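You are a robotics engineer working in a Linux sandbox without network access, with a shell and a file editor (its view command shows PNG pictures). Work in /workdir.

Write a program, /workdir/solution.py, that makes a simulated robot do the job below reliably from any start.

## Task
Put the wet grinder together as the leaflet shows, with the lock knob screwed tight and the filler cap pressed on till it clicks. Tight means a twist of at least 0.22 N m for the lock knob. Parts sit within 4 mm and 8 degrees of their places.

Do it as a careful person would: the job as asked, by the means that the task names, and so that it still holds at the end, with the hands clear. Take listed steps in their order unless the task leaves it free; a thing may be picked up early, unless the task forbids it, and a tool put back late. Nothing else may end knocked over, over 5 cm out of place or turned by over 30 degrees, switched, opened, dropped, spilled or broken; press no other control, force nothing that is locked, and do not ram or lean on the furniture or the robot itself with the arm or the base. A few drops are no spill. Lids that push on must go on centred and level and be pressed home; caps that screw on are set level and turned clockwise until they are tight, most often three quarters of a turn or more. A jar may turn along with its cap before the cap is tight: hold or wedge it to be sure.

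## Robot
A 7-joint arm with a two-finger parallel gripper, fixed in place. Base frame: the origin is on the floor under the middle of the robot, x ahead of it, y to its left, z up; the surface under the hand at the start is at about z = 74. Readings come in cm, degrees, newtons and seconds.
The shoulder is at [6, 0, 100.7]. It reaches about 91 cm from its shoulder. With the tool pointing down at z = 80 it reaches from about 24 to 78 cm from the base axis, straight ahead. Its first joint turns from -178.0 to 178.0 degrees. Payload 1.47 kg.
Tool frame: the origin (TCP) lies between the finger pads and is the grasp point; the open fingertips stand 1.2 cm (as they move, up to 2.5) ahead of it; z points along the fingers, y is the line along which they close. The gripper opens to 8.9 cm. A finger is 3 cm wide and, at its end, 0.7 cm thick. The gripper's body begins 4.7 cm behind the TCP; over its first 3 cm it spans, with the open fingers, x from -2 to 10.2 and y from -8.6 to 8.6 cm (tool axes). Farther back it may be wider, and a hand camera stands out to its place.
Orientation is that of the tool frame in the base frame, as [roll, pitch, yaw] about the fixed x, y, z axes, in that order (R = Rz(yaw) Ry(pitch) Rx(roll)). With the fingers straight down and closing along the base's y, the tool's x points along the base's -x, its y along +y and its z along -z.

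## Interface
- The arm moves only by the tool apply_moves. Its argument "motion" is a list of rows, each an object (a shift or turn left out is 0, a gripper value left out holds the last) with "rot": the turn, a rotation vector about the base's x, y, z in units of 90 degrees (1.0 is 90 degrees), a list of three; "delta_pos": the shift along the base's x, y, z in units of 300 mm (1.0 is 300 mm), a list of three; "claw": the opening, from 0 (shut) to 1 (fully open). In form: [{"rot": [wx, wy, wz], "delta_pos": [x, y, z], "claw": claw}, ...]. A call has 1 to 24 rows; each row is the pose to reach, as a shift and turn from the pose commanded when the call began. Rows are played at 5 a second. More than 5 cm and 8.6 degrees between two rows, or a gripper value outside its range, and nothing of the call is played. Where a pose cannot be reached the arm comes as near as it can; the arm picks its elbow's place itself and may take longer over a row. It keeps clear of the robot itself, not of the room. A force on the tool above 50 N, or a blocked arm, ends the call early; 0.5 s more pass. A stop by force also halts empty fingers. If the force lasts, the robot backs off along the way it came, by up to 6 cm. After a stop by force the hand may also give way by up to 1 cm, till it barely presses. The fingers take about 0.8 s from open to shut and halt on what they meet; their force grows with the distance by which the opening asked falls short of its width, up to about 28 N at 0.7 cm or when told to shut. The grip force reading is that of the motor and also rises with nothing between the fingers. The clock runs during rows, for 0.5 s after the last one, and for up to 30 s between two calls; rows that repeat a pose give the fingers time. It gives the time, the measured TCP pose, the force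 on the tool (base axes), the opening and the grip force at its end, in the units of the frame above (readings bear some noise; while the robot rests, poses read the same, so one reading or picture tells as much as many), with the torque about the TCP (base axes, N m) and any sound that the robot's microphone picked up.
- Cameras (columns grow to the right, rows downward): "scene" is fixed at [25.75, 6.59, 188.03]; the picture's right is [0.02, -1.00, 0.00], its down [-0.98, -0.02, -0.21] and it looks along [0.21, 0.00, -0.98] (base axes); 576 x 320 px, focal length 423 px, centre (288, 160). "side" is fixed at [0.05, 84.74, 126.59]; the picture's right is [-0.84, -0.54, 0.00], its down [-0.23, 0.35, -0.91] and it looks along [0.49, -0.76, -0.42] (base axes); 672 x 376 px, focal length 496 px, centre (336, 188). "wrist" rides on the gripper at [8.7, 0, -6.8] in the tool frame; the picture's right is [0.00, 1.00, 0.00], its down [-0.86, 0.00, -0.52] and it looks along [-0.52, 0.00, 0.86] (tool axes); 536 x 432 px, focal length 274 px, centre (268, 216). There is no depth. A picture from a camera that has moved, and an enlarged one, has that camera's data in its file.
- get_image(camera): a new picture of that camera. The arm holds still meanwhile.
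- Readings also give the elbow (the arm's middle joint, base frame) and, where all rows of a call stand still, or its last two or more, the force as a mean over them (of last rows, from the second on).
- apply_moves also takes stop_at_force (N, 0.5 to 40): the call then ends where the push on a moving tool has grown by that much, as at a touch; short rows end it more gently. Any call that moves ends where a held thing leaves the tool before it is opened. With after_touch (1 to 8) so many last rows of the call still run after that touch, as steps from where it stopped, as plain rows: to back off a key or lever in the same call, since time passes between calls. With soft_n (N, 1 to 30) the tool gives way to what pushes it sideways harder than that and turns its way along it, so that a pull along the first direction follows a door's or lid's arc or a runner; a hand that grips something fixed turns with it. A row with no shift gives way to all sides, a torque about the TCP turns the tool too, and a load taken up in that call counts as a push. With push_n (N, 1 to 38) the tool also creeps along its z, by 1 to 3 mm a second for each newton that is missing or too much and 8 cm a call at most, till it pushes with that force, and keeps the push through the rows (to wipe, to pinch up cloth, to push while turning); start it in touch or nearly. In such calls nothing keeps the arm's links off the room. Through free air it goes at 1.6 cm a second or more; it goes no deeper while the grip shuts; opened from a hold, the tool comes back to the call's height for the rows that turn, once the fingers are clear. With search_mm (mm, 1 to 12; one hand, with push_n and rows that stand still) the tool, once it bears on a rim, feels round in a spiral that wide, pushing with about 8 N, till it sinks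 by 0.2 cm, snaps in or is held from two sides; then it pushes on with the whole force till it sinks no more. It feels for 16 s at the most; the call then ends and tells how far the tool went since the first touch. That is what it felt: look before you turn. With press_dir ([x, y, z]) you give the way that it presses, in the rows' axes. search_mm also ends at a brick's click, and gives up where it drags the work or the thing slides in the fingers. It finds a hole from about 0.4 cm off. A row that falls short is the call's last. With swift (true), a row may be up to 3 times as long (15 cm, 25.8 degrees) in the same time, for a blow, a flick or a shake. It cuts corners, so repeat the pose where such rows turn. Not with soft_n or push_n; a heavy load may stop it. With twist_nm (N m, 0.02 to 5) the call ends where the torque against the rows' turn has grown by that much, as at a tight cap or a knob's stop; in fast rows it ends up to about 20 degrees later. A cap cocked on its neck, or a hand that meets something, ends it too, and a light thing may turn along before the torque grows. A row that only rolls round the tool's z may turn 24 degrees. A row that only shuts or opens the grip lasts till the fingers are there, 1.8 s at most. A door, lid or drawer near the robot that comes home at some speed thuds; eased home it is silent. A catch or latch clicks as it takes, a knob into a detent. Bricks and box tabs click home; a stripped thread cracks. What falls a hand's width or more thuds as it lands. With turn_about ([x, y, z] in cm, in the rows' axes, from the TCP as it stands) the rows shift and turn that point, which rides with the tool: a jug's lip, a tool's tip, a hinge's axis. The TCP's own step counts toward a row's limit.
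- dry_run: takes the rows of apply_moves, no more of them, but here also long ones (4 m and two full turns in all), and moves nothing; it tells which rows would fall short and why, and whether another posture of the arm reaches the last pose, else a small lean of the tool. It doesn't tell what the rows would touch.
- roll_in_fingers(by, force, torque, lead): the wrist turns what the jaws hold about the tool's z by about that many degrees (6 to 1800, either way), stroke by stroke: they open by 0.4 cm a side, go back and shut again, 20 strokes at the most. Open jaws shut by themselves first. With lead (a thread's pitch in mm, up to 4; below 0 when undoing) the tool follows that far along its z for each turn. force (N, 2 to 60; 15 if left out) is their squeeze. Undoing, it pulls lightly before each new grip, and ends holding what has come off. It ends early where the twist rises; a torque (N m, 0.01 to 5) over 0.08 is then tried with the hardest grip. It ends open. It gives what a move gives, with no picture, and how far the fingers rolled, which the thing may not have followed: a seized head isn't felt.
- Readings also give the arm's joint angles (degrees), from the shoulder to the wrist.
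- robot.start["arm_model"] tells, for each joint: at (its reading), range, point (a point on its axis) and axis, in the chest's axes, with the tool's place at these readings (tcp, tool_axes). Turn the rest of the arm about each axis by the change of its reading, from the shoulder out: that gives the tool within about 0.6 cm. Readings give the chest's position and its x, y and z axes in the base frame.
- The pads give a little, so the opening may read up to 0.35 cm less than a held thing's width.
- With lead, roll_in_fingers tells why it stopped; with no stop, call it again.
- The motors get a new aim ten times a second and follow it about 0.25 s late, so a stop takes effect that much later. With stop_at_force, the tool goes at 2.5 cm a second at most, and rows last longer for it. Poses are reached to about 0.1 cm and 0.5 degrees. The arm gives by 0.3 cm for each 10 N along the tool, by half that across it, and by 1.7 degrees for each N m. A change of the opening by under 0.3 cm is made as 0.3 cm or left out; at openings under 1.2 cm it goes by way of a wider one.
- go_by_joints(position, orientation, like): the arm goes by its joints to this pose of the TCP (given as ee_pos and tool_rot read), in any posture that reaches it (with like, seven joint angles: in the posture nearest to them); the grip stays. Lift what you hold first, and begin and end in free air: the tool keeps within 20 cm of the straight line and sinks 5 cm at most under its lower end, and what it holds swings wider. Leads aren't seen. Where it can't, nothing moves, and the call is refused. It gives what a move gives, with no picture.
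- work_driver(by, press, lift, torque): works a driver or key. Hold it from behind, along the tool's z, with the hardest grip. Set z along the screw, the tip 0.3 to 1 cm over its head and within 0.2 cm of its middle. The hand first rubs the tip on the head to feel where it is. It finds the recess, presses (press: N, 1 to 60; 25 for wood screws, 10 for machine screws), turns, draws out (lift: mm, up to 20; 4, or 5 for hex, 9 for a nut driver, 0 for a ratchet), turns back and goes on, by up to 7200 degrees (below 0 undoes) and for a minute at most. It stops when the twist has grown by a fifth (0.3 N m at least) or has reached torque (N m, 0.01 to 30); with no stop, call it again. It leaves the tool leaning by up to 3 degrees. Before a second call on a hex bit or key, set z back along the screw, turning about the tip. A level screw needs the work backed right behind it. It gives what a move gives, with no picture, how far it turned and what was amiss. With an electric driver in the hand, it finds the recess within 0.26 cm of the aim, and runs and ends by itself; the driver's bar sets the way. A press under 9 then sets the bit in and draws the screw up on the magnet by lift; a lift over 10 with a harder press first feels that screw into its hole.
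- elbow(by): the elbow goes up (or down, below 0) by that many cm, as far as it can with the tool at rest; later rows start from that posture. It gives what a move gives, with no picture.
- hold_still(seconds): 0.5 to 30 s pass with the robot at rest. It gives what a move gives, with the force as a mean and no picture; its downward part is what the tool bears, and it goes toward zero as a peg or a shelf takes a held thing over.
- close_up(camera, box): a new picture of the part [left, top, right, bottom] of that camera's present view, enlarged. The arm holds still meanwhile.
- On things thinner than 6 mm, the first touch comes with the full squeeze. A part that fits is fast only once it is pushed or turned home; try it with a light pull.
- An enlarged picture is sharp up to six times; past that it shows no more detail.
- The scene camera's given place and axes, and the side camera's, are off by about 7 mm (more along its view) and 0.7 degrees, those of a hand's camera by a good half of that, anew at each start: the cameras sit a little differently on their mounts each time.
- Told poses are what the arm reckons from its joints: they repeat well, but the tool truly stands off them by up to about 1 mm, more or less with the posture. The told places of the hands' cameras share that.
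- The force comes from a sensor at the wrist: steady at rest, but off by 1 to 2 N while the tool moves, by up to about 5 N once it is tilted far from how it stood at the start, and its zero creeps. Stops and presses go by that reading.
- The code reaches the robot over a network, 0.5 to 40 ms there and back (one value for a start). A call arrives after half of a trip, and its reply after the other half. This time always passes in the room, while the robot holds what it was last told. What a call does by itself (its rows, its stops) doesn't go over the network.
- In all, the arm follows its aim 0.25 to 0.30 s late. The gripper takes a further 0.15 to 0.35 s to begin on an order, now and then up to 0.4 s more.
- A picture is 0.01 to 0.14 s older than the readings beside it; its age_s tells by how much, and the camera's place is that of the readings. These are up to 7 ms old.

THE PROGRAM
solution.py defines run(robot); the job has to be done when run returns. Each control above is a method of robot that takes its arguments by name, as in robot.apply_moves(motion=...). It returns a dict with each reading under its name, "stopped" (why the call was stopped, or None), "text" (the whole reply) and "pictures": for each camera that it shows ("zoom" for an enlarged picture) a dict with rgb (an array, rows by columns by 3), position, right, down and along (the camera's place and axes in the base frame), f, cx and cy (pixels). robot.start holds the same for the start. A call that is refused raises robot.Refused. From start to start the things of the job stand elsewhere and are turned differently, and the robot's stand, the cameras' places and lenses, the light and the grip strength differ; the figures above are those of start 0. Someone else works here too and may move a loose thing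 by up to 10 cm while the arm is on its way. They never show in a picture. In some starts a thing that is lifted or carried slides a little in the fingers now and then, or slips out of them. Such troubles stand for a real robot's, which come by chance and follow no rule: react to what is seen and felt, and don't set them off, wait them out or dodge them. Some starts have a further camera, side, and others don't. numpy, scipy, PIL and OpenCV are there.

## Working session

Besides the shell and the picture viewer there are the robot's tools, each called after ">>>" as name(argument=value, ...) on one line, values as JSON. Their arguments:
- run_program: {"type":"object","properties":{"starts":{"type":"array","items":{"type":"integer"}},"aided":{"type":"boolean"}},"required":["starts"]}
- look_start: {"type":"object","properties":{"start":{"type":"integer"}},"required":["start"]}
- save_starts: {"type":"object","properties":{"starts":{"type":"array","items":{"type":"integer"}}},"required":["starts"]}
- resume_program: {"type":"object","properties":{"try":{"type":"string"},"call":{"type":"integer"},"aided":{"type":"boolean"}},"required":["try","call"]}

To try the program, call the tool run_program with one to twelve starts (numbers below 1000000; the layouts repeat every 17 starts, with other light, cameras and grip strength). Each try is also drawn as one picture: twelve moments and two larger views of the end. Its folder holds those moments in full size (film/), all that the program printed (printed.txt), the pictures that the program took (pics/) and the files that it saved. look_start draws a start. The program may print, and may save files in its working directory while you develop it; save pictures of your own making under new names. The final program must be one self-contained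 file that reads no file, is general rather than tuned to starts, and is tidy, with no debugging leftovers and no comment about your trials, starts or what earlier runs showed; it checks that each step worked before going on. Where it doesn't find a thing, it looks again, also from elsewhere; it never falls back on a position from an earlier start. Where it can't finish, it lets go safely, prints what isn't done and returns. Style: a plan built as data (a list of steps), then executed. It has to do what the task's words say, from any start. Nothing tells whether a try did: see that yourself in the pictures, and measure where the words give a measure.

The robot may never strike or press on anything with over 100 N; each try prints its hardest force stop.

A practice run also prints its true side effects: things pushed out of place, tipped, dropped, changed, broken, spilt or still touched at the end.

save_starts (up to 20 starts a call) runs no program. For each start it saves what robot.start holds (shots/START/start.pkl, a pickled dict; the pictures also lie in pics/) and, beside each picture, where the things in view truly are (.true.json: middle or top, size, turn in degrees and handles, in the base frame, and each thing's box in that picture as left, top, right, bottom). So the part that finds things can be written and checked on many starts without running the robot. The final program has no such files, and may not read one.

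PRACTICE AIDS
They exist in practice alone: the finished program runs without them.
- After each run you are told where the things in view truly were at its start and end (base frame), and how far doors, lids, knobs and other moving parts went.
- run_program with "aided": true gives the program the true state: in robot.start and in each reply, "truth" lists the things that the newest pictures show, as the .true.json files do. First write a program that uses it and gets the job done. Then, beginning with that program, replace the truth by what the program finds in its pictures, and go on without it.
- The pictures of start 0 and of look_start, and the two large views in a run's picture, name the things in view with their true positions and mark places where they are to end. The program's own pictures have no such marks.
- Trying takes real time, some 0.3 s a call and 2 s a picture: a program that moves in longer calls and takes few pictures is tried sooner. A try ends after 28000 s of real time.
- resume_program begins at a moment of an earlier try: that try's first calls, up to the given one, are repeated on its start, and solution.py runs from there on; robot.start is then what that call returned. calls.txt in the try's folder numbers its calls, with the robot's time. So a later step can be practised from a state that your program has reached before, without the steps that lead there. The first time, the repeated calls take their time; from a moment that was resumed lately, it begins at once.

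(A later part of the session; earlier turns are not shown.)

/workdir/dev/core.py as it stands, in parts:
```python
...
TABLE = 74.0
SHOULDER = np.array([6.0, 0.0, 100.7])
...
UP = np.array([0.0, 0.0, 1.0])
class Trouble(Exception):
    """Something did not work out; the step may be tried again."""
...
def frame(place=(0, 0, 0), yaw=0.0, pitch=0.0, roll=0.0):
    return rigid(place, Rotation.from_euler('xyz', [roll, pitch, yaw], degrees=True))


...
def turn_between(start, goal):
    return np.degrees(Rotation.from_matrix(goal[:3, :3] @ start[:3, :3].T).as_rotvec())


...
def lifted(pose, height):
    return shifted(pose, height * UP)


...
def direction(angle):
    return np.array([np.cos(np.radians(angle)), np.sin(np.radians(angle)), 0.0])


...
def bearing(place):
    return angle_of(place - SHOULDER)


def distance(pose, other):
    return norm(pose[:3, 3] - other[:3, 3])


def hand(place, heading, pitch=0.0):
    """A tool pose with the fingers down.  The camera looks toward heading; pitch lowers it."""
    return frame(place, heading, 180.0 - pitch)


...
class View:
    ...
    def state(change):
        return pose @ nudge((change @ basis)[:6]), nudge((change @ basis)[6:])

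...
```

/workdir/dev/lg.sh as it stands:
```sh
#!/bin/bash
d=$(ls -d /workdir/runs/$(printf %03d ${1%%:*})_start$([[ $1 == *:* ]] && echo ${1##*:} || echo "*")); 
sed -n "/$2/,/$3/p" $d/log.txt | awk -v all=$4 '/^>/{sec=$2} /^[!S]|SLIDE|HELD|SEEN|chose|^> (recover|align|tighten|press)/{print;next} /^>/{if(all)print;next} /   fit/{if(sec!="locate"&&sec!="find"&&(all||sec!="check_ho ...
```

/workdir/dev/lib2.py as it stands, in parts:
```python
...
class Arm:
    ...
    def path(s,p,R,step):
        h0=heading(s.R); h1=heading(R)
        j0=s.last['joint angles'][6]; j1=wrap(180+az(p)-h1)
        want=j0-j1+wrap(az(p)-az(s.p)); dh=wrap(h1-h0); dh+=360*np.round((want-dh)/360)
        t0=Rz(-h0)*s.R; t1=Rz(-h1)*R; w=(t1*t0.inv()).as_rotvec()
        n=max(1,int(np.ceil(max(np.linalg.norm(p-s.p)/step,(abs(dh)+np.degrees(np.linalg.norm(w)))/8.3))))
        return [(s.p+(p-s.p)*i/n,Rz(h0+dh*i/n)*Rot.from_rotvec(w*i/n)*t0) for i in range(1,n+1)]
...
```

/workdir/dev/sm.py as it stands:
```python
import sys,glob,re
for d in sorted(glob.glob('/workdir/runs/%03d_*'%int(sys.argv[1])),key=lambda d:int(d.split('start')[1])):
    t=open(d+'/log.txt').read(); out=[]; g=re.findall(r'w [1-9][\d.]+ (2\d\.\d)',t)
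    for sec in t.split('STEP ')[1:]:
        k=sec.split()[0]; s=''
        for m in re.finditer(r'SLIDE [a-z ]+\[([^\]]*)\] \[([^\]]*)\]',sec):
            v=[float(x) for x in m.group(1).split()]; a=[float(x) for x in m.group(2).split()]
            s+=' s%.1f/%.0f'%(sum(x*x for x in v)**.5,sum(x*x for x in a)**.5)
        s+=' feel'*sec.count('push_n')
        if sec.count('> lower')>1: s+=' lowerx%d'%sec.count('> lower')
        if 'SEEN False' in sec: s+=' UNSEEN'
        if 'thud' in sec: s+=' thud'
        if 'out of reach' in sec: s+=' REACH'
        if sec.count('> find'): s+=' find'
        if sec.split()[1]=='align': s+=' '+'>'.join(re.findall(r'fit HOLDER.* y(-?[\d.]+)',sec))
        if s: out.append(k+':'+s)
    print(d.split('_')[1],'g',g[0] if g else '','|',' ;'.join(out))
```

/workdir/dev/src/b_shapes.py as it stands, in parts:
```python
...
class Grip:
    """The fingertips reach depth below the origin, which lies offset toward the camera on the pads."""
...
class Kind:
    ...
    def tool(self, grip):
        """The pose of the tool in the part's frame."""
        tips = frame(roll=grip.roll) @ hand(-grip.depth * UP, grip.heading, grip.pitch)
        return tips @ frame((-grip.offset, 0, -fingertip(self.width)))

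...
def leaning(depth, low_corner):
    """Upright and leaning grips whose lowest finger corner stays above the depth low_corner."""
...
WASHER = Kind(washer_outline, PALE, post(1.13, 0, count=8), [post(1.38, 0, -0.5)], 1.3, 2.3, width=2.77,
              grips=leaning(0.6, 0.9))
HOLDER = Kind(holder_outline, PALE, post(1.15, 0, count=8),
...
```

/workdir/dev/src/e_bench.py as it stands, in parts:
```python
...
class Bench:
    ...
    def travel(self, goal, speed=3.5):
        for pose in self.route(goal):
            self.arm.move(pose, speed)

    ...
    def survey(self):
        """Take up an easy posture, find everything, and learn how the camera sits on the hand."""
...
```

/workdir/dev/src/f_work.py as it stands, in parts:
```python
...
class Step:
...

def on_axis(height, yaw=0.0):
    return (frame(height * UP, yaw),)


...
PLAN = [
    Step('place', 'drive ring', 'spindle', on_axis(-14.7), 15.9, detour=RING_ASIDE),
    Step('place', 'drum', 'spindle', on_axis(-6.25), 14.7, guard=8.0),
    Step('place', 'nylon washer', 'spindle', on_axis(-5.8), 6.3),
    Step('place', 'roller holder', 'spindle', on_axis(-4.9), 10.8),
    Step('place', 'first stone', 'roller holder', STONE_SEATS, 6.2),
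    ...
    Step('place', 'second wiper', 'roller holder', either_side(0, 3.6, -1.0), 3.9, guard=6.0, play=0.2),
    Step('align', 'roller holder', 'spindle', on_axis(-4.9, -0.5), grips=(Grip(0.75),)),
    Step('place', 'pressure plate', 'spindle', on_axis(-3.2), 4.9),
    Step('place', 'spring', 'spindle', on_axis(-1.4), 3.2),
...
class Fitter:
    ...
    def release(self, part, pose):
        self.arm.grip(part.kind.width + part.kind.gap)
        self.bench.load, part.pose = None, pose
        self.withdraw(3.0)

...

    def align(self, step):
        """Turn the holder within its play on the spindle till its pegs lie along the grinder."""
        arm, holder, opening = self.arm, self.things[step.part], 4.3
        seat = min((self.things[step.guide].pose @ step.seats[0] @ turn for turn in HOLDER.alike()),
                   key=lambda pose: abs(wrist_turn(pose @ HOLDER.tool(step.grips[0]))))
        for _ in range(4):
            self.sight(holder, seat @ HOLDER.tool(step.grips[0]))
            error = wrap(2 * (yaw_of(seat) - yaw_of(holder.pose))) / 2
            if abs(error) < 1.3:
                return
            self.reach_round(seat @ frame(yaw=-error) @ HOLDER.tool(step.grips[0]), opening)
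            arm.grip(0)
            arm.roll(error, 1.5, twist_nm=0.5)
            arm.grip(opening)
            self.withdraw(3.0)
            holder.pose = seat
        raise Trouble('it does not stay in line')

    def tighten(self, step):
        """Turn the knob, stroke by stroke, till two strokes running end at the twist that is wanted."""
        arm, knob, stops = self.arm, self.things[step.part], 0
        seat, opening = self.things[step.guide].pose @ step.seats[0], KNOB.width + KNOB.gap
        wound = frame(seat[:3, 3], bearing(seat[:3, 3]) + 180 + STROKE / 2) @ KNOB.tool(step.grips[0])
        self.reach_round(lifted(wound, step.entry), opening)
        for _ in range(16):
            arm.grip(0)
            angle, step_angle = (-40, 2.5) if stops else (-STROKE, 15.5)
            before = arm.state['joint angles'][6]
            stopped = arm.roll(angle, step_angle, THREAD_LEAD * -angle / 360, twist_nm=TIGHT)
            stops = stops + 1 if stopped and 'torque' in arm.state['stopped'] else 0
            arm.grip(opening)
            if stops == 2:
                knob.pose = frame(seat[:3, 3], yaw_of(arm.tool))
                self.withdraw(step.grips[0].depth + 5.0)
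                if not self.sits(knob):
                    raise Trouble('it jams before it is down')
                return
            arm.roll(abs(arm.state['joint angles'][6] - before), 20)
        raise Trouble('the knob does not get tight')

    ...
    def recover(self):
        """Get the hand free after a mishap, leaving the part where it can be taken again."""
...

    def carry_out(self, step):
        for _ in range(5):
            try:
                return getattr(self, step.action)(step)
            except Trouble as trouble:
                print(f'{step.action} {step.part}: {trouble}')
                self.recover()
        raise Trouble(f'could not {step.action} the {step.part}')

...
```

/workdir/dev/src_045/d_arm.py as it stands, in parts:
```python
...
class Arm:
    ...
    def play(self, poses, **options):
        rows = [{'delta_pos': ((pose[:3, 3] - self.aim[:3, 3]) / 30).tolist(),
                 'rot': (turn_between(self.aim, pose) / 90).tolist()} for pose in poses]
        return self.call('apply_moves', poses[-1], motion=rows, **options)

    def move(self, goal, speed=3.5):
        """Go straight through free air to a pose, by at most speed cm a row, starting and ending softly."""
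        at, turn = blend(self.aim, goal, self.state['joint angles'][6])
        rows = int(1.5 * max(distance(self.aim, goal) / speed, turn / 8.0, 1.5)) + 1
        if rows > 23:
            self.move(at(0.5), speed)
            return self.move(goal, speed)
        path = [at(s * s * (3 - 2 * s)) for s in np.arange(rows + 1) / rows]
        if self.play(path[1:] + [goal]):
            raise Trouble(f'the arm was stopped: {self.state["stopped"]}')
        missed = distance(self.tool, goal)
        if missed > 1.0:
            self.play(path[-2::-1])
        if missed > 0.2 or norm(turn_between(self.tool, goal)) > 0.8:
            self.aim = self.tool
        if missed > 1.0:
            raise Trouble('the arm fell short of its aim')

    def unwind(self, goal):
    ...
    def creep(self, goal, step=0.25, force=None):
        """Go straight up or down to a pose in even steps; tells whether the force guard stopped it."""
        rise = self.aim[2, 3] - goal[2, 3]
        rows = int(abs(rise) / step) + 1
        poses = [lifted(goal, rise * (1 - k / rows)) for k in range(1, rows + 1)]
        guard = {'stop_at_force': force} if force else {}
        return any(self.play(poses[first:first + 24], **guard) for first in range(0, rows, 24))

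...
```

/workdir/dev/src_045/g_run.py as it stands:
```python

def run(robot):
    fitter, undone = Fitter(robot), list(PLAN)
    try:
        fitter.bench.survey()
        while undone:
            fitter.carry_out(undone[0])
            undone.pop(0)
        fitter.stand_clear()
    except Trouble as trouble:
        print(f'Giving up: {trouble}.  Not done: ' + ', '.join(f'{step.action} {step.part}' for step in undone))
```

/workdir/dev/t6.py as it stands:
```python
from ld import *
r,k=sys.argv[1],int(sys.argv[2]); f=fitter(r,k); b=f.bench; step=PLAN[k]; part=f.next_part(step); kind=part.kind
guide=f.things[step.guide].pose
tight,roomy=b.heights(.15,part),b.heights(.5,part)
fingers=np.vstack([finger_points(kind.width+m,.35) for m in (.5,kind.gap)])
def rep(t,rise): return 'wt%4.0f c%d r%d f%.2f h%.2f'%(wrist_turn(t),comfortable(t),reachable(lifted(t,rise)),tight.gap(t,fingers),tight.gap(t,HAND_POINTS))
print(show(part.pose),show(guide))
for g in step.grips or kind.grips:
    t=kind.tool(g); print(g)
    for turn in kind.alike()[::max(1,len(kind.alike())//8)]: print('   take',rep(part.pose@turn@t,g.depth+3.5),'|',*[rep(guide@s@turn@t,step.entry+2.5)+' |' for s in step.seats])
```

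```bash
cd /workdir/dev; python - <<'EOF'
p='src/f_work.py'; s=open(p).read()
s=s.replace("    Step('align', 'roller holder', 'spindle', on_axis(-4.9, -0.5), grips=(Grip(0.75),)),\n","")
s=s.replace(s[s.index("    def align("):s.index("    def tighten(")],"")
s=s.replace("""def on_axis(height, yaw=0.0):
    return (frame(height * UP, yaw),)""","""def on_axis(height):
    return (frame(height * UP),)""")
old=s[s.index("    def carry_out("):]
new='''    def free_hand(self):
        for _ in range(3):
            with suppress(Trouble):
                self.recover()
            if not self.bench.load:
                return
        raise Trouble('the part in the hand cannot be put down')

    def carry_out(self, step):
        for _ in range(5):
            try:
                return getattr(self, step.action)(step)
            except Trouble as trouble:
                print(f'{step.action} {step.part}: {trouble}')
                self.free_hand()
        raise Trouble(f'could not {step.action} the {step.part}')

    def stand_clear(self):
        """Let go of anything still held, on whatever lies below it, and draw the hand back."""
        arm = self.arm
        if self.bench.load:
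            with suppress(Trouble):
                arm.creep(lifted(arm.aim, TABLE - arm.aim[2, 3]), 0.5, force=4)
            self.release(self.bench.load, arm.tool @ self.bench.held)
        angle = bearing(arm.tool[:3, 3])
        self.bench.travel(hand(SHOULDER + 34 * direction(angle) + 18 * UP, angle + 180, -15))
'''
s=s.replace(old,new); open(p,'w').write(s)
open('src/g_run.py','w').write('''

def run(robot):
    fitter, undone = Fitter(robot), list(PLAN)
    try:
        fitter.bench.survey()
        while undone:
            fitter.carry_out(undone[0])
            undone.pop(0)
    except Trouble as trouble:
        print(f'Giving up: {trouble}.  Not done: ' + ', '.join(f'{step.action} {step.part}' for step in undone))
    try:
        fitter.stand_clear()
    except Trouble as trouble:
        print(f'The hand could not be drawn back: {trouble}')
''')
p='src/d_arm.py'; s=open(p).read()
s=s.replace("""        missed = distance(self.tool, goal)
        if missed > 1.0:
            self.play(path[-2::-1])
        if missed > 0.2 or norm(turn_between(self.tool, goal)) > 0.8:
            self.aim = self.tool
        if missed > 1.0:
            raise Trouble('the arm fell short of its aim')
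""","""        missed = distance(self.tool, goal)
        if missed > 1.0 or norm(self.state['force'][:2]) > 11:
            self.play(path[-2::-1])
            self.aim = self.tool
            raise Trouble('the arm fell short of its aim or touched something')
        if missed > 0.2 or norm(turn_between(self.tool, goal)) > 0.8:
            self.aim = self.tool
""")
open(p,'w').write(s)
p='src/b_shapes.py'; s=open(p).read()
s=s.replace("grips=leaning(0.6, 0.9))","grips=leaning(0.6, 0.9) + (Grip(0.38),))")
open(p,'w').write(s)
p='dbg.py'; s=open(p).read(); s=s.replace(" align "," "); open(p,'w').write(s)
EOF
python build.py dbg.py; grep -h -o "F \[[^]]*\]" ../runs/044_start3/log.txt ../runs/044_start6/log.txt | tr -d 'F[],' | awk '{f=sqrt($1*$1+$2*$2); if(f>5)printf "%.0f ",f}'
```

```text
5 13 14 6 
```

>>> run_program(starts=[21,22,25,26,27,28,29,30,31,32,33,36])

```text
start 21: the program ran to its end; ended at 689 s after 413 calls; force stops 0; side effects: none; picture: runs/048_start21/film.png
truly, at the start (base frame, cm): wet grinder middle [39.0, 39.6, 85.6], turned -48.0 degrees; drive ring middle [62.1, 34.4, 75.0], turned -44.0 degrees; grinder drum middle [16.6, 53.5, 79.4], turned -46.0 degrees; nylon washer middle [70.4, 26.4, 75.4], turned -44.0 degrees; roller holder middle [56.9, 26.9, 77.3], turned -44.0 degrees; roller stone middle [45.7, 16.9, 78.2], turned -44.0 degrees; batter wiper middle [50.8, 21.6, 77.7], turned -134.0 degrees; roller stone middle [52.4, 10.4, 78.2], turned -44.0 degrees; batter wiper middle [56.6, 16.1, 77.7], turned -134.0 degrees; pressure plate middle [63.9, 20.8, 75.2], turned -44.0 degrees; steel spring middle [66.3, 29.6, 75.3], turned -44.0 degrees; drum lid middle [35.9, 72.4, 77.9], turned -49.0 degrees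; lock knob middle [67.7, 39.4, 75.5], turned -44.0 degrees; filler cap middle [74.3, 32.6, 75.1], turned -44.0 degrees; teal tray middle [59.8, 24.1, 76.7], turned -44.0 degrees
truly, at the end (base frame, cm): wet grinder middle [39.0, 39.6, 85.6], turned -48.0 degrees; grinder drum middle [35.3, 36.4, 88.1], turned -70.0 degrees; roller holder middle [35.3, 36.4, 89.4], turned -49.0 degrees; roller stone middle [38.7, 32.5, 88.3], turned -49.0 degrees; batter wiper middle [39.8, 40.4, 88.1], turned -49.0 degrees; roller stone middle [31.9, 40.2, 88.3], turned 131.0 degrees; batter wiper middle [30.8, 32.5, 88.1], turned 131.0 degrees; pressure plate middle [35.2, 36.4, 93.2], turned -15.0 degrees; steel spring middle [35.3, 36.3, 95.0], turned -15.0 degrees; drum lid middle [35.9, 72.4, 77.9], turned -49.0 degrees; lock knob middle [67.7, 39.4, 75.5], turned -44.0 degrees; filler cap middle [74.3, 32.6, 75.1], turned -44.0 degrees
place lock knob: there is no room to grip it
place lock knob: there is no room to grip it
place lock knob: there is no room to grip it
place lock knob: there is no room to grip it
place lock knob: there is no room to grip it
Giving up: could not place the lock knob.  Not done: place lock knob, tighten lock knob, place lid, place filler cap, press filler cap

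start 22: the program ran to its end; ended at 823 s after 487 calls; force stops 0; side effects: none; picture: runs/048_start22/film.png
truly, at the start (base frame, cm): wet grinder middle [36.3, 34.4, 85.6], turned -45.0 degrees; drive ring middle [62.5, 28.1, 75.0], turned -45.0 degrees; grinder drum middle [15.6, 47.4, 79.4], turned -45.0 degrees; nylon washer middle [70.6, 20.0, 75.4], turned -45.0 degrees; roller holder middle [57.1, 20.7, 77.3], turned -45.0 degrees; roller stone middle [45.7, 11.0, 78.2], turned -45.0 degrees; batter wiper middle [50.9, 15.7, 77.7], turned -135.0 degrees; roller stone middle [52.2, 4.4, 78.2], turned -45.0 degrees; batter wiper middle [56.5, 10.0, 77.7], turned -135.0 degrees; pressure plate middle [64.0, 14.6, 75.2], turned -45.0 degrees; steel spring middle [66.5, 23.3, 75.3], turned -45.0 degrees; drum lid middle [31.1, 67.8, 77.9], turned -56.0 degrees; lock knob middle [68.2, 33.1, 75.5], turned -45.0 degrees; filler cap middle [74.6, 26.1, 75.1], turned -45.0 degrees
truly, at the end (base frame, cm): wet grinder middle [36.3, 34.4, 85.6], turned -45.0 degrees; drive ring middle [32.9, 30.9, 82.1], turned -49.0 degrees; grinder drum middle [32.9, 30.9, 88.1], turned -57.0 degrees; nylon washer middle [32.8, 30.9, 91.3], turned -14.0 degrees; roller holder middle [32.9, 30.9, 89.4], turned -47.0 degrees; roller stone middle [36.4, 27.3, 88.3], turned -45.0 degrees; batter wiper middle [37.2, 35.0, 88.1], turned -47.0 degrees; roller stone middle [29.3, 34.5, 88.3], turned 135.0 degrees; batter wiper middle [28.4, 26.9, 88.1], turned 133.0 degrees; pressure plate middle [32.7, 30.9, 93.2], turned 27.0 degrees; steel spring middle [32.7, 30.9, 94.9], turned -20.0 degrees; drum lid middle [32.9, 30.9, 96.6], turned -76.0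 degrees; lock knob middle [32.8, 30.9, 97.0], turned -73.0 degrees; filler cap middle [32.9, 30.9, 100.1], turned 6.0 degrees

start 25: the program ran to its end; ended at 867 s after 506 calls; force stops 0; side effects: none; picture: runs/048_start25/film.png
truly, at the start (base frame, cm): wet grinder middle [32.6, 41.1, 85.6], turned -41.0 degrees; drive ring middle [56.0, 35.6, 75.0], turned -48.0 degrees; grinder drum middle [9.0, 54.2, 79.4], turned -38.0 degrees; nylon washer middle [63.6, 27.0, 75.4], turned -48.0 degrees; roller holder middle [50.3, 28.5, 77.3], turned -48.0 degrees; roller stone middle [38.3, 19.3, 78.2], turned -48.0 degrees; batter wiper middle [43.8, 23.7, 77.7], turned -138.0 degrees; roller stone middle [44.5, 12.4, 78.2], turned -48.0 degrees; batter wiper middle [49.1, 17.7, 77.7], turned -138.0 degrees; pressure plate middle [56.8, 21.9, 75.2], turned -48.0 degrees; steel spring middle [59.8, 30.5, 75.3], turned -48.0 degrees; drum lid middle [25.0, 75.0, 77.9], turned -51.0 degrees; lock knob middle [61.9, 40.2, 75.5], turned -48.0 degrees; filler cap middle [68.0, 32.9, 75.1], turned -48.0 degrees; teal tray middle [52.9, 25.5, 76.7], turned -48.0 degrees
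truly, at the end (base frame, cm): wet grinder middle [32.6, 41.1, 85.6], turned -41.0 degrees; drive ring middle [29.4, 37.4, 82.1], turned 78.0 degrees; grinder drum middle [29.4, 37.4, 88.1], turned -48.0 degrees; nylon washer middle [29.3, 37.4, 91.3], turned 34.0 degrees; roller holder middle [29.4, 37.4, 89.4], turned -40.0 degrees; roller stone middle [25.3, 40.6, 88.3], turned 143.0 degrees; batter wiper middle [33.2, 42.0, 88.1], turned -40.0 degrees; roller stone middle [33.4, 34.3, 88.3], turned -38.0 degrees; batter wiper middle [25.5, 32.8, 88.1], turned 140.0 degrees; pressure plate middle [29.4, 37.4, 93.2], turned -10.0 degrees; drum lid middle [29.4, 37.4, 96.6], turned -64.0 degrees; lock knob middle [29.4, 37.4, 97.0], turned -131.0 degrees; filler cap middle [29.4, 37.4, 100.2], turned -60.0 degrees
place lid: the fingers did not close on it

start 26: the program ran to its end; ended at 841 s after 489 calls; force stops 0; side effects: none; picture: runs/048_start26/film.png
truly, at the start (base frame, cm): wet grinder middle [53.2, 6.3, 85.6], turned -89.0 degrees; drive ring middle [63.5, -13.9, 75.0], turned -91.0 degrees; grinder drum middle [44.5, 32.0, 79.4], turned -91.0 degrees; nylon washer middle [63.4, -25.4, 75.4], turned -91.0 degrees; roller holder middle [54.5, -15.3, 77.3], turned -91.0 degrees; roller stone middle [39.5, -14.0, 78.2], turned -91.0 degrees; batter wiper middle [46.5, -14.4, 77.7], turned 179.0 degrees; roller stone middle [39.4, -23.3, 78.2], turned -91.0 degrees; batter wiper middle [46.4, -22.4, 77.7], turned 179.0 degrees; pressure plate middle [54.9, -24.5, 75.2], turned -91.0 degrees; steel spring middle [62.9, -20.2, 75.3], turned -91.0 degrees; drum lid middle [69.0, 31.7, 77.9], turned -82.0 degrees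; lock knob middle [71.0, -14.5, 75.5], turned -91.0 degrees; filler cap middle [70.6, -24.0, 75.1], turned -91.0 degrees; teal tray middle [54.4, -19.3, 76.7], turned -91.0 degrees
truly, at the end (base frame, cm): wet grinder middle [53.2, 6.3, 85.6], turned -89.0 degrees; drive ring middle [48.3, 6.2, 82.1], turned 24.0 degrees; grinder drum middle [48.3, 6.2, 88.1], turned -137.0 degrees; nylon washer middle [48.2, 6.2, 91.3], turned -71.0 degrees; roller holder middle [48.3, 6.2, 89.4], turned -90.0 degrees; roller stone middle [48.4, 1.1, 88.3], turned -89.0 degrees; batter wiper middle [54.3, 6.1, 88.1], turned -90.0 degrees; roller stone middle [48.2, 11.2, 88.3], turned 91.0 degrees; batter wiper middle [42.3, 6.1, 88.1], turned 90.0 degrees; pressure plate middle [48.2, 6.2, 93.2], turned -62.0 degrees; steel spring middle [48.5, 6.1, 94.9], turned -62.0 degrees; drum lid middle [48.3, 6.2, 96.6], turned -97.0 degrees; lock knob middle [48.3, 6.2, 97.0], turned -114.0 degrees; filler cap middle [48.3, 6.2, 100.1], turned -41.0 degrees
place drum: the fingers caught on something

start 27: the program ran to its end; ended at 834 s after 488 calls; force stops 0; side effects: none; picture: runs/048_start27/film.png
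truly, at the start (base frame, cm): wet grinder middle [39.2, -29.9, 85.6], turned -135.0 degrees; drive ring middle [31.8, -50.9, 75.0], turned -135.0 degrees; grinder drum middle [51.5, -5.4, 79.4], turned -132.0 degrees; nylon washer middle [23.7, -59.0, 75.4], turned -135.0 degrees; roller holder middle [24.4, -45.6, 77.3], turned -135.0 degrees; roller stone middle [14.6, -34.2, 78.2], turned -135.0 degrees; batter wiper middle [19.3, -39.4, 77.7], turned 135.0 degrees; roller stone middle [8.0, -40.8, 78.2], turned -135.0 degrees; batter wiper middle [13.6, -45.1, 77.7], turned 135.0 degrees; pressure plate middle [18.2, -52.5, 75.2], turned -135.0 degrees; steel spring middle [27.0, -55.0, 75.3], turned -135.0 degrees; drum lid middle [70.4, -22.4, 77.9], turned -144.0 degrees; lock knob middle [36.8, -56.6, 75.5], turned -135.0 degrees; filler cap middle [29.8, -63.1, 75.1], turned -135.0 degrees; teal tray middle [21.6, -48.4, 76.7], turned -135.0 degrees
truly, at the end (base frame, cm): wet grinder middle [39.2, -29.9, 85.6], turned -135.0 degrees; grinder drum middle [35.7, -26.5, 88.1], turned -166.0 degrees; nylon washer middle [35.7, -26.4, 91.3], turned -62.0 degrees; roller holder middle [35.7, -26.4, 89.4], turned -137.0 degrees; roller stone middle [32.1, -30.0, 88.3], turned -135.0 degrees; batter wiper middle [39.8, -30.8, 88.1], turned -137.0 degrees; roller stone middle [39.4, -22.8, 88.3], turned 45.0 degrees; batter wiper middle [31.6, -22.1, 88.1], turned 43.0 degrees; pressure plate middle [35.7, -26.3, 93.2], turned -99.0 degrees; steel spring middle [35.8, -26.5, 94.9], turned -110.0 degrees; drum lid middle [35.7, -26.4, 96.6], turned -165.0 degrees; filler cap middle [35.7, -26.4, 100.1], turned -126.0 degrees

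start 28: the program ran to its end; ended at 99 s after 43 calls; force stops 0; side effects: none; picture: runs/048_start28/film.png
truly, at the start (base frame, cm): wet grinder middle [48.4, -29.8, 85.6], turned -134.0 degrees; drive ring middle [37.8, -51.6, 75.0], turned -136.0 degrees; grinder drum middle [58.0, -5.0, 79.4], turned -135.0 degrees; nylon washer middle [29.5, -59.6, 75.4], turned -136.0 degrees; roller holder middle [30.5, -46.2, 77.3], turned -136.0 degrees; roller stone middle [20.9, -34.6, 78.2], turned -136.0 degrees; batter wiper middle [25.5, -39.9, 77.7], turned 134.0 degrees; roller stone middle [14.2, -41.1, 78.2], turned -136.0 degrees; batter wiper middle [19.7, -45.5, 77.7], turned 134.0 degrees; pressure plate middle [24.2, -52.9, 75.2], turned -136.0 degrees; steel spring middle [32.9, -55.7, 75.3], turned -136.0 degrees; drum lid middle [78.9, -21.3, 77.9], turned -125.0 degrees; lock knob middle [42.6, -57.4, 75.5], turned -136.0 degrees; filler cap middle [35.6, -63.8, 75.1], turned -136.0 degrees; teal tray middle [27.6, -49.0, 76.7], turned -136.0 degrees
truly, at the end (base frame, cm): wet grinder middle [48.4, -29.8, 85.6], turned -134.0 degrees; drive ring middle [37.8, -51.6, 75.0], turned -136.0 degrees; grinder drum middle [58.0, -5.0, 79.4], turned -135.0 degrees; nylon washer middle [29.5, -59.6, 75.4], turned -136.0 degrees; roller holder middle [30.5, -46.2, 77.3], turned -136.0 degrees; roller stone middle [20.9, -34.6, 78.2], turned -136.0 degrees; batter wiper middle [25.5, -39.9, 77.7], turned 134.0 degrees; roller stone middle [14.2, -41.1, 78.2], turned -136.0 degrees; batter wiper middle [19.7, -45.5, 77.7], turned 134.0 degrees; pressure plate middle [24.2, -52.9, 75.2], turned -136.0 degrees; steel spring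 middle [32.9, -55.7, 75.3], turned -136.0 degrees; drum lid middle [78.9, -21.3, 77.9], turned -125.0 degrees; lock knob middle [42.6, -57.4, 75.5], turned -136.0 degrees; filler cap middle [35.6, -63.8, 75.1], turned -136.0 degrees
Giving up: not found: second stone.  Not done: place drive ring, place drum, place nylon washer, place roller holder, place first stone, place second stone, place first wiper, place second wiper, place pressure plate, place spring, place lock knob, tighten lock knob, place lid, place filler cap, press filler cap

start 29: the program ran to its end; ended at 814 s after 491 calls; force stops 0; side effects: none; picture: runs/048_start29/film.png
truly, at the start (base frame, cm): wet grinder middle [51.2, 10.8, 85.6], turned -86.0 degrees; drive ring middle [59.9, -9.1, 75.0], turned -88.0 degrees; grinder drum middle [40.2, 39.6, 79.4], turned -87.0 degrees; nylon washer middle [60.2, -20.6, 75.4], turned -88.0 degrees; roller holder middle [50.9, -10.9, 77.3], turned -88.0 degrees; roller stone middle [35.9, -10.2, 78.2], turned -88.0 degrees; batter wiper middle [42.9, -10.3, 77.7], turned -178.0 degrees; roller stone middle [36.1, -19.5, 78.2], turned -88.0 degrees; batter wiper middle [43.1, -18.3, 77.7], turned -178.0 degrees; pressure plate middle [51.7, -20.1, 75.2], turned -88.0 degrees; steel spring middle [59.5, -15.4, 75.3], turned -88.0 degrees; drum lid middle [64.4, 40.3, 77.9], turned -87.0 degrees; lock knob middle [67.4, -9.4, 75.5], turned -88.0 degrees; filler cap middle [67.3, -18.9, 75.1], turned -88.0 degrees; teal tray middle [51.0, -14.9, 76.7], turned -88.0 degrees
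truly, at the end (base frame, cm): wet grinder middle [51.2, 10.8, 85.6], turned -86.0 degrees; drive ring middle [46.4, 10.5, 82.1], turned 4.0 degrees; grinder drum middle [46.3, 10.4, 88.1], turned -129.0 degrees; nylon washer middle [46.3, 10.5, 91.3], turned -57.0 degrees; roller holder middle [46.3, 10.5, 89.4], turned -90.0 degrees; roller stone middle [46.5, 5.4, 88.3], turned -87.0 degrees; batter wiper middle [52.3, 10.4, 88.1], turned -90.0 degrees; roller stone middle [46.2, 15.6, 88.3], turned 93.0 degrees; batter wiper middle [40.3, 10.5, 88.1], turned 90.0 degrees; pressure plate middle [46.3, 10.5, 93.2], turned -55.0 degrees; steel spring middle [46.3, 10.5, 94.9], turned -58.0 degrees; drum lid middle [46.4, 10.5, 96.6], turned -108.0 degrees; lock knob middle [46.3, 10.5, 97.0], turned -121.0 degrees; filler cap middle [46.4, 10.5, 100.1], turned -61.0 degrees
place first stone: it does not sit in its place

start 30: the program ran to its end; ended at 844 s after 505 calls; force stops 0; side effects: none; picture: runs/048_start30/film.png
truly, at the start (base frame, cm): wet grinder middle [60.4, 2.2, 85.6], turned -87.0 degrees; drive ring middle [68.5, -19.1, 75.0], turned -92.0 degrees; grinder drum middle [49.9, 28.8, 79.4], turned -83.0 degrees; nylon washer middle [68.1, -30.6, 75.4], turned -92.0 degrees; roller holder middle [59.5, -20.2, 77.3], turned -92.0 degrees; roller stone middle [44.5, -18.5, 78.2], turned -92.0 degrees; batter wiper middle [51.5, -19.1, 77.7], turned 178.0 degrees; roller stone middle [44.1, -27.8, 78.2], turned -92.0 degrees; batter wiper middle [51.2, -27.1, 77.7], turned 178.0 degrees; pressure plate middle [59.6, -29.5, 75.2], turned -92.0 degrees; steel spring middle [67.8, -25.4, 75.3], turned -92.0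 degrees; drum lid middle [74.6, 28.2, 77.9], turned -92.0 degrees; lock knob middle [76.0, -19.9, 75.5], turned -92.0 degrees; filler cap middle [75.3, -29.4, 75.1], turned -92.0 degrees
truly, at the end (base frame, cm): wet grinder middle [60.4, 2.2, 85.6], turned -87.0 degrees; drive ring middle [55.5, 2.0, 82.1], turned -42.0 degrees; grinder drum middle [55.5, 2.0, 88.1], turned -105.0 degrees; roller holder middle [55.5, 2.0, 89.4], turned -93.0 degrees; roller stone middle [55.7, 7.1, 88.3], turned 88.0 degrees; batter wiper middle [61.4, 1.7, 88.1], turned -93.0 degrees; roller stone middle [55.3, -3.2, 88.3], turned -92.0 degrees; batter wiper middle [49.5, 2.3, 88.1], turned 87.0 degrees; pressure plate middle [55.5, 2.0, 93.2], turned -22.0 degrees; steel spring middle [55.4, 2.0, 94.9], turned -68.0 degrees; drum lid middle [55.5, 2.0, 96.6], turned -114.0 degrees; lock knob middle [55.4, 2.0, 97.0], turned -172.0 degrees; filler cap middle [55.5, 2.0, 100.1], turned -42.0 degrees
place drum: it slipped out of the fingers

start 31: the program ran to its end; ended at 887 s after 508 calls; force stops 0; side effects: none; picture: runs/048_start31/film.png
truly, at the start (base frame, cm): wet grinder middle [29.4, 45.5, 85.6], turned -43.0 degrees; drive ring middle [51.2, 37.9, 75.0], turned -44.0 degrees; grinder drum middle [6.1, 57.0, 79.4], turned -41.0 degrees; nylon washer middle [59.5, 30.0, 75.4], turned -44.0 degrees; roller holder middle [46.1, 30.4, 77.3], turned -44.0 degrees; roller stone middle [34.9, 20.3, 78.2], turned -44.0 degrees; batter wiper middle [40.0, 25.2, 77.7], turned -134.0 degrees; roller stone middle [41.6, 13.9, 78.2], turned -44.0 degrees; batter wiper middle [45.7, 19.6, 77.7], turned -134.0 degrees; pressure plate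 middle [53.0, 24.4, 75.2], turned -44.0 degrees; steel spring middle [55.4, 33.2, 75.3], turned -44.0 degrees; drum lid middle [21.4, 78.1, 77.9], turned -45.0 degrees; lock knob middle [56.7, 43.0, 75.5], turned -44.0 degrees; filler cap middle [63.4, 36.2, 75.1], turned -44.0 degrees; teal tray middle [48.9, 27.6, 76.7], turned -44.0 degrees
truly, at the end (base frame, cm): wet grinder middle [29.4, 45.5, 85.6], turned -43.0 degrees; grinder drum middle [25.9, 41.8, 88.1], turned -67.0 degrees; roller holder middle [26.0, 41.9, 89.4], turned -43.0 degrees; roller stone middle [29.8, 38.5, 88.3], turned -43.0 degrees; batter wiper middle [30.1, 46.3, 88.1], turned -43.0 degrees; roller stone middle [22.3, 45.4, 88.3], turned 137.0 degrees; batter wiper middle [21.9, 37.5, 88.1], turned 137.0 degrees; pressure plate middle [26.0, 41.9, 93.2], turned -9.0 degrees; steel spring middle [26.0, 41.9, 95.0], turned -13.0 degrees; drum lid middle [21.4, 78.1, 77.9], turned -45.0 degrees; lock knob middle [27.1, 48.4, 86.4], turned -141.0 degrees; filler cap middle [63.4, 36.2, 75.1], turned -44.0 degrees
place second stone: it slipped out of the fingers
place lock knob: it does not sit in its place
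place lock knob: not found: lock knob
place lock knob: not found: lock knob
place lock knob: not found: lock knob
place lock knob: not found: lock knob
Giving up: could not place the lock knob.  Not done: place lock knob, tighten lock knob, place lid, place filler cap, press filler cap

start 32: the program ran to its end; ended at 822 s after 477 calls; force stops 0; side effects: none; picture: runs/048_start32/film.png
truly, at the start (base frame, cm): wet grinder middle [50.0, 8.4, 85.6], turned -92.0 degrees; drive ring middle [59.5, -13.8, 75.0], turned -89.0 degrees; grinder drum middle [39.5, 33.7, 79.4], turned -92.0 degrees; nylon washer middle [59.7, -25.3, 75.4], turned -89.0 degrees; roller holder middle [50.5, -15.4, 77.3], turned -89.0 degrees; roller stone middle [35.5, -14.5, 78.2], turned -89.0 degrees; batter wiper middle [42.5, -14.8, 77.7], turned -179.0 degrees; roller stone middle [35.7, -23.8, 78.2], turned -89.0 degrees; batter wiper middle [42.6, -22.8, 77.7], turned -179.0 degrees; pressure plate middle [51.2, -24.6, 75.2], turned -89.0 degrees; steel spring middle [59.1, -20.1, 75.3], turned -89.0 degrees; drum lid middle [65.9, 35.1, 77.9], turned -76.0 degrees; lock knob middle [67.0, -14.2, 75.5], turned -89.0 degrees; filler cap middle [66.9, -23.7, 75.1], turned -89.0 degrees; teal tray middle [50.6, -19.4, 76.7], turned -89.0 degrees
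truly, at the end (base frame, cm): wet grinder middle [50.0, 8.4, 85.6], turned -92.0 degrees; drive ring middle [45.2, 8.5, 82.1], turned 5.0 degrees; grinder drum middle [45.2, 8.5, 88.1], turned -134.0 degrees; nylon washer middle [45.1, 8.5, 91.3], turned -67.0 degrees; roller holder middle [45.1, 8.5, 89.4], turned -93.0 degrees; roller stone middle [45.0, 3.3, 88.3], turned -92.0 degrees; batter wiper middle [51.1, 8.1, 88.1], turned -93.0 degrees; roller stone middle [45.3, 13.5, 88.3], turned 88.0 degrees; batter wiper middle [39.1, 8.8, 88.1], turned 87.0 degrees; pressure plate middle [45.1, 8.5, 93.2], turned -52.0 degrees; steel spring middle [45.0, 8.5, 94.9], turned -59.0 degrees; drum lid middle [45.3, 8.5, 96.6], turned -96.0 degrees; lock knob middle [45.1, 8.5, 97.0], turned -115.0 degrees; filler cap middle [45.3, 8.5, 100.1], turned -79.0 degrees

start 33: the program ran to its end; ended at 883 s after 524 calls; force stops 0; side effects: none; picture: runs/048_start33/film.png
truly, at the start (base frame, cm): wet grinder middle [42.3, 36.4, 85.6], turned -48.0 degrees; drive ring middle [61.5, 28.3, 75.0], turned -45.0 degrees; grinder drum middle [17.4, 45.6, 79.4], turned -44.0 degrees; nylon washer middle [69.7, 20.2, 75.4], turned -45.0 degrees; roller holder middle [56.2, 20.9, 77.3], turned -45.0 degrees; roller stone middle [44.8, 11.0, 78.2], turned -45.0 degrees; batter wiper middle [50.0, 15.8, 77.7], turned -135.0 degrees; roller stone middle [51.4, 4.5, 78.2], turned -45.0 degrees; batter wiper middle [55.7, 10.1, 77.7], turned -135.0 degrees; pressure plate middle [63.1, 14.7, 75.2], turned -45.0 degrees; steel spring middle [65.6, 23.5, 75.3], turned -45.0 degrees; drum lid middle [33.1, 69.0, 77.9], turned -23.0 degrees; lock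 knob middle [67.2, 33.2, 75.5], turned -45.0 degrees; filler cap middle [73.7, 26.3, 75.1], turned -45.0 degrees
truly, at the end (base frame, cm): wet grinder middle [42.3, 36.4, 85.6], turned -48.0 degrees; grinder drum middle [38.7, 33.1, 88.1], turned -60.0 degrees; roller holder middle [38.6, 33.1, 89.4], turned -49.0 degrees; roller stone middle [42.0, 29.3, 88.3], turned -48.0 degrees; batter wiper middle [43.1, 37.0, 88.1], turned -49.0 degrees; roller stone middle [35.2, 36.8, 88.3], turned 132.0 degrees; batter wiper middle [34.1, 29.1, 88.1], turned 131.0 degrees; pressure plate middle [38.7, 33.0, 93.2], turned -12.0 degrees; steel spring middle [38.6, 33.2, 94.9], turned -20.0 degrees; drum lid middle [38.8, 33.1, 96.6], turned -41.0 degrees; filler cap middle [38.8, 33.1, 100.1], turned -33.0 degrees
place first stone: it does not sit in its place

start 36: the program ran to its end; ended at 936 s after 567 calls; force stops 0; side effects: none; picture: runs/048_start36/film.png
truly, at the start (base frame, cm): wet grinder middle [36.6, -33.9, 85.6], turned -137.0 degrees; drive ring middle [31.8, -58.0, 75.0], turned -135.0 degrees; grinder drum middle [50.9, -12.0, 79.4], turned -135.0 degrees; nylon washer middle [23.7, -66.1, 75.4], turned -135.0 degrees; roller holder middle [24.4, -52.7, 77.3], turned -135.0 degrees; roller stone middle [14.6, -41.3, 78.2], turned -135.0 degrees; batter wiper middle [19.3, -46.5, 77.7], turned 135.0 degrees; roller stone middle [8.0, -47.9, 78.2], turned -135.0 degrees; batter wiper middle [13.6, -52.1, 77.7], turned 135.0 degrees; pressure plate middle [18.2, -59.5, 75.2], turned -135.0 degrees; steel spring middle [27.0, -62.1, 75.3], turned -135.0 degrees; drum lid middle [71.0, -28.5, 77.9], turned -138.0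 degrees; lock knob middle [36.8, -63.6, 75.5], turned -135.0 degrees; filler cap middle [29.8, -70.2, 75.1], turned -135.0 degrees
truly, at the end (base frame, cm): wet grinder middle [36.6, -33.9, 85.6], turned -137.0 degrees; drive ring middle [33.3, -30.2, 82.1], turned -93.0 degrees; grinder drum middle [33.3, -30.3, 88.1], turned -170.0 degrees; roller holder middle [33.2, -30.3, 89.4], turned -141.0 degrees; roller stone middle [37.1, -26.9, 88.3], turned 42.0 degrees; batter wiper middle [37.0, -35.0, 88.1], turned -141.0 degrees; roller stone middle [29.4, -33.6, 88.3], turned -137.0 degrees; batter wiper middle [29.5, -25.6, 88.1], turned 39.0 degrees; pressure plate middle [33.2, -30.3, 93.2], turned -108.0 degrees; drum lid middle [71.1, -28.5, 77.9], turned -138.0 degrees; lock knob middle [33.2, -30.3, 97.0], turned -160.0 degrees; filler cap middle [29.8, -70.1, 75.1], turned -135.0 degrees
place lid: the arm fell short of its aim or touched something
place lid: the arm fell short of its aim or touched something
place lid: the arm fell short of its aim or touched something
place lid: the arm fell short of its aim or touched something
place lid: the arm fell short of its aim or touched something
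Giving up: could not place the lid.  Not done: place lid, place filler cap, press filler cap
```

```bash
cd /workdir/dev; python sm.py 48; python t6.py 48:21 10 | cut -c1-130 | head -24; ./lg.sh 48:36 "STEP 12" "recover" 1 | tail -12 | cut -c1-220
```

```text
start21 g 27.5 | 0: lowerx2
start22 g 27.8 | 1: s1.3/0 s0.2/1
start25 g 27.4 | 1: s0.7/1
start26 g 27.4 | 1: s0.3/1 ;8: s0.4/0 ;9: s0.1/9 ;12: s0.6/1
start27 g 27.2 | 11: REACH
start28 g  | 
start29 g 21.4 | 1: s0.2/0 ;4: UNSEEN
start30 g 27.9 | 1: s0.1/0 ;3: s0.2/2 ;6: s0.7/1
start31 g 27.5 | 10: s1.3/0 UNSEEN find
start32 g 27.2 | 
start33 g 24.5 | 0: lowerx2 ;1: s1.1/1 s0.1/1 ;4: UNSEEN ;9: s0.2/18 feel
start36 g 25.7 | 0: lowerx2 ;9: s0.1/9 ;11: REACH ;12: REACH
[67.49 39.63 76.18] y48.8 t0.0 [35.3  36.36 97.3 ] y41.6 t0.0
Grip(depth=1.3, pitch=0.0, offset=0.0, heading=0.0, roll=0.0)
   take wt 164 c0 r0 f0.53 h6.69 | wt-170 c0 r1 f4.80 h7.47 |
   take wt 104 c0 r0 f0.53 h6.69 | wt 130 c1 r1 f4.80 h7.47 |
   take wt  44 c0 r0 f0.53 h6.69 | wt  70 c1 r1 f4.80 h7.47 |
   take wt -16 c0 r0 f0.53 h6.69 | wt  10 c1 r1 f4.80 h7.47 |
   take wt -76 c0 r0 f0.53 h6.69 | wt -50 c1 r1 f4.80 h7.47 |
   take wt-136 c0 r0 f0.53 h2.70 | wt-110 c1 r1 f4.80 h7.47 |
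Grip(depth=1.3, pitch=-10, offset=np.float64(-0.8), heading=0.0, roll=0.0)
   take wt 164 c0 r0 f0.40 h6.37 | wt-170 c0 r1 f4.67 h7.57 |
   take wt 104 c0 r0 f0.40 h6.37 | wt 129 c1 r1 f4.67 h7.57 |
   take wt  44 c1 r1 f0.40 h6.37 | wt  69 c1 r1 f4.67 h7.57 |
   take wt -16 c1 r1 f0.40 h6.37 | wt   9 c1 r1 f4.67 h7.57 |
   take wt -76 c0 r0 f0.40 h7.20 | wt -50 c1 r1 f4.67 h7.57 |
   take wt-136 c0 r0 f0.40 h5.60 | wt-110 c1 r1 f4.67 h7.57 |
Grip(depth=1.3, pitch=-20, offset=np.float64(-0.8), heading=0.0, roll=0.0)
   take wt 164 c0 r0 f0.27 h5.85 | wt-170 c0 r1 f4.54 h8.00 |
   take wt 104 c0 r0 f0.27 h5.85 | wt 130 c1 r1 f4.54 h7.72 |
   take wt  44 c1 r1 f0.27 h3.94 | wt  70 c1 r1 f4.54 h7.72 |
   take wt -16 c1 r1 f0.27 h5.85 | wt  10 c1 r1 f4.54 h7.72 |
   take wt -76 c0 r0 f0.27 h6.75 | wt -50 c1 r1 f4.54 h8.00 |
   take wt-136 c0 r0 f0.27 h6.75 | wt-111 c1 r1 f4.54 h8.00 |
Grip(depth=1.3, pitch=-30, offset=np.float64(-0.8), heading=0.0, roll=0.0)
   take wt 164 c0 r0 f0.15 h5.13 | wt-171 c0 r1 f4.42 h8.32 |
 792.1 2 [71.34,-28.6,84.93] [179.9,-10.2,-24.0] F [0.0,-0.3,0.1] M [0.04,0.0,0.0] w 6.24 0.0 
 793.1 2 [71.34,-28.59,84.57] [179.9,-10.2,-24.0] F [-0.2,0.0,-0.2] M [0.0,-0.03,0.0] w 6.24 0.1 
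 794.9 6 {sf: 5} [71.36,-28.6,83.01] [179.9,-10.2,-24.0] F [-0.4,-0.3,0.1] M [0.05,-0.06,0.01] w 6.24 0.0 
 797.2 2 [71.35,-28.63,83.01] [179.9,-10.2,-24.0] F [-0.1,-0.6,0.1] M [0.13,-0.09,-0.02] w 5.04 25.8
 fit LID [108] [ 70.96 -28.45 81.77] y156.0 t0.1 d [-0.03 0.02 -0.03] q0.84
 HELD lid pick [-0.6 0. 1.13] seen-held (([-0.04,-0.01, 0.02]),([0.12,0.09,0.02]))
> lift lid
 799.4 8 [71.38,-28.61,85.55] [179.9,-10.2,-24.0] F [-0.2,-0.2,-1.7] M [0.04,-0.04,0.01] w 5.04 26.0 
 801.8 12 [71.32,-28.58,97.93] [179.9,-10.2,-24.0] F [-0.2,0.1,-1.9] M [-0.01,-0.03,0.0] w 5.04 25.6 out of reach,approached as far as the arm can: row 9 (row 9: joint 1 at its end (1 is at the should
 804.5 11 [71.32,-28.54,83.86] [179.9,-10.2,-24.0] F [-0.2,-0.2,-1.5] M [0.04,-0.03,0.01] w 5.04 25.7 
! transfer the arm fell short of its aim or touched something lk 0.83
> recover
```

```bash
cd /workdir/dev; ./lg.sh 48:31 "STEP 10" "recover" | cut -c1-200; cd ../runs; for d in 048_start*; do echo -n "$d: "; awk '/^STEP/{if($2>2&&$2<8)printf " |%s",$2} /^>/{sec=$2} /fit HOLDER/{if(sec=="sight"||sec=="sits"){for(i=1;i<=NF;i++) if($i ~ /^y/) printf " %s",substr($i,2)}} END{print ""}' $d/log.txt | cut -c1-220; done
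```

```text
STEP 10 place lock knob robot
 chose 2.22 120.0 Grip(depth=1.3,pitch=0.0,offset=0.0,heading=0.0,roll=0.0) -180.0
 fit KNOB [95] [56.72 43. 76.6 ] y166.2 t0.0 d [0.03 0.02 0.02] q0.82
 fit KNOB [94,95] [56.7 42.99 76.57] y166.3 t0.0 d [ 0. 0.01 -0. ] q0.82
 632.3 2 [56.68,43.02,77.7] [179.8,0.1,-13.9] F [0.3,-0.4,0.4] M [0.05,0.05,0.03] w 3.76 27.6
 fit KNOB [96] [56.7 43. 76.62] y166.2 t0.9 d [-0. -0.01 0.04] q0.82
 HELD lock knob pick [0.03 0. 1.13] seen-held (([ 0. , 0.01,-0.04]),([ 0.11,-0.92,-0.07]))
 fit STUD [97] [25.97 41.84 97.29] y47.0 t0.0 d [-0. 0.01 -0. ] q1.00
 SLIDE lock knob [-1.06 0.02 0.76] [ 0.15 0.33 -0.03]
 648.7 8 {sf: 3.0} [26.68,42.68,100.59] [179.8,0.3,47.0] F [0.3,-0.5,0.6] M [0.07,0.05,0.03] w 3.76 27.7 stopped in row 8: FORCE
 fit KNOB [99] [26.1 42.06 98.99] y-123.8 t0.0 d [ 0.02 -0.02 0.03] q0.23
 fit KNOB [100] [26.23 42.12 99.16] y-129.7 t0.0 d [ 0.02 -0.02 0.21] q0.42
 SEEN False lk 0.44
! transfer it does not sit in its place lk 0.44
> recover
048_start21:  |3 -138.6 |4 -138.6 |5 -138.7 |6 -138.7 |7 -138.7
048_start22:  |3 -134.8 |4 -134.8 |5 -134.7 |6 -135.0 |7 -135.2
048_start25:  |3 -126.8 |4 -127.0 |5 -127.4 |6 -127.3 |7 -127.4
048_start26:  |3 -178.6 |4 -178.4 |5 -178.4 |6 -178.5 |7 -178.6
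048_start27:  |3 135.1 |4 135.0 |5 135.2 |6 135.1 |7 135.0
048_start28: 
048_start29:  |3 -176.7 |4 -176.6 |5 -176.6 |6 -176.7 |7 -176.5
048_start30:  |3 177.8 |4 177.9 |5 177.9 |6 178.2 |7 178.1
048_start31:  |3 -132.9 |4 -132.9 |5 -132.8 |6 -133.0 |7 -132.9
048_start32:  |3 178.3 |4 178.3 |5 178.3 |6 178.2 |7 177.7
048_start33:  |3 -137.5 |4 -137.7 |5 -137.8 |6 -137.3 |7 -137.4
048_start36:  |3 132.8 |4 133.0 |5 132.9 |6 132.4 |7 132.6
```

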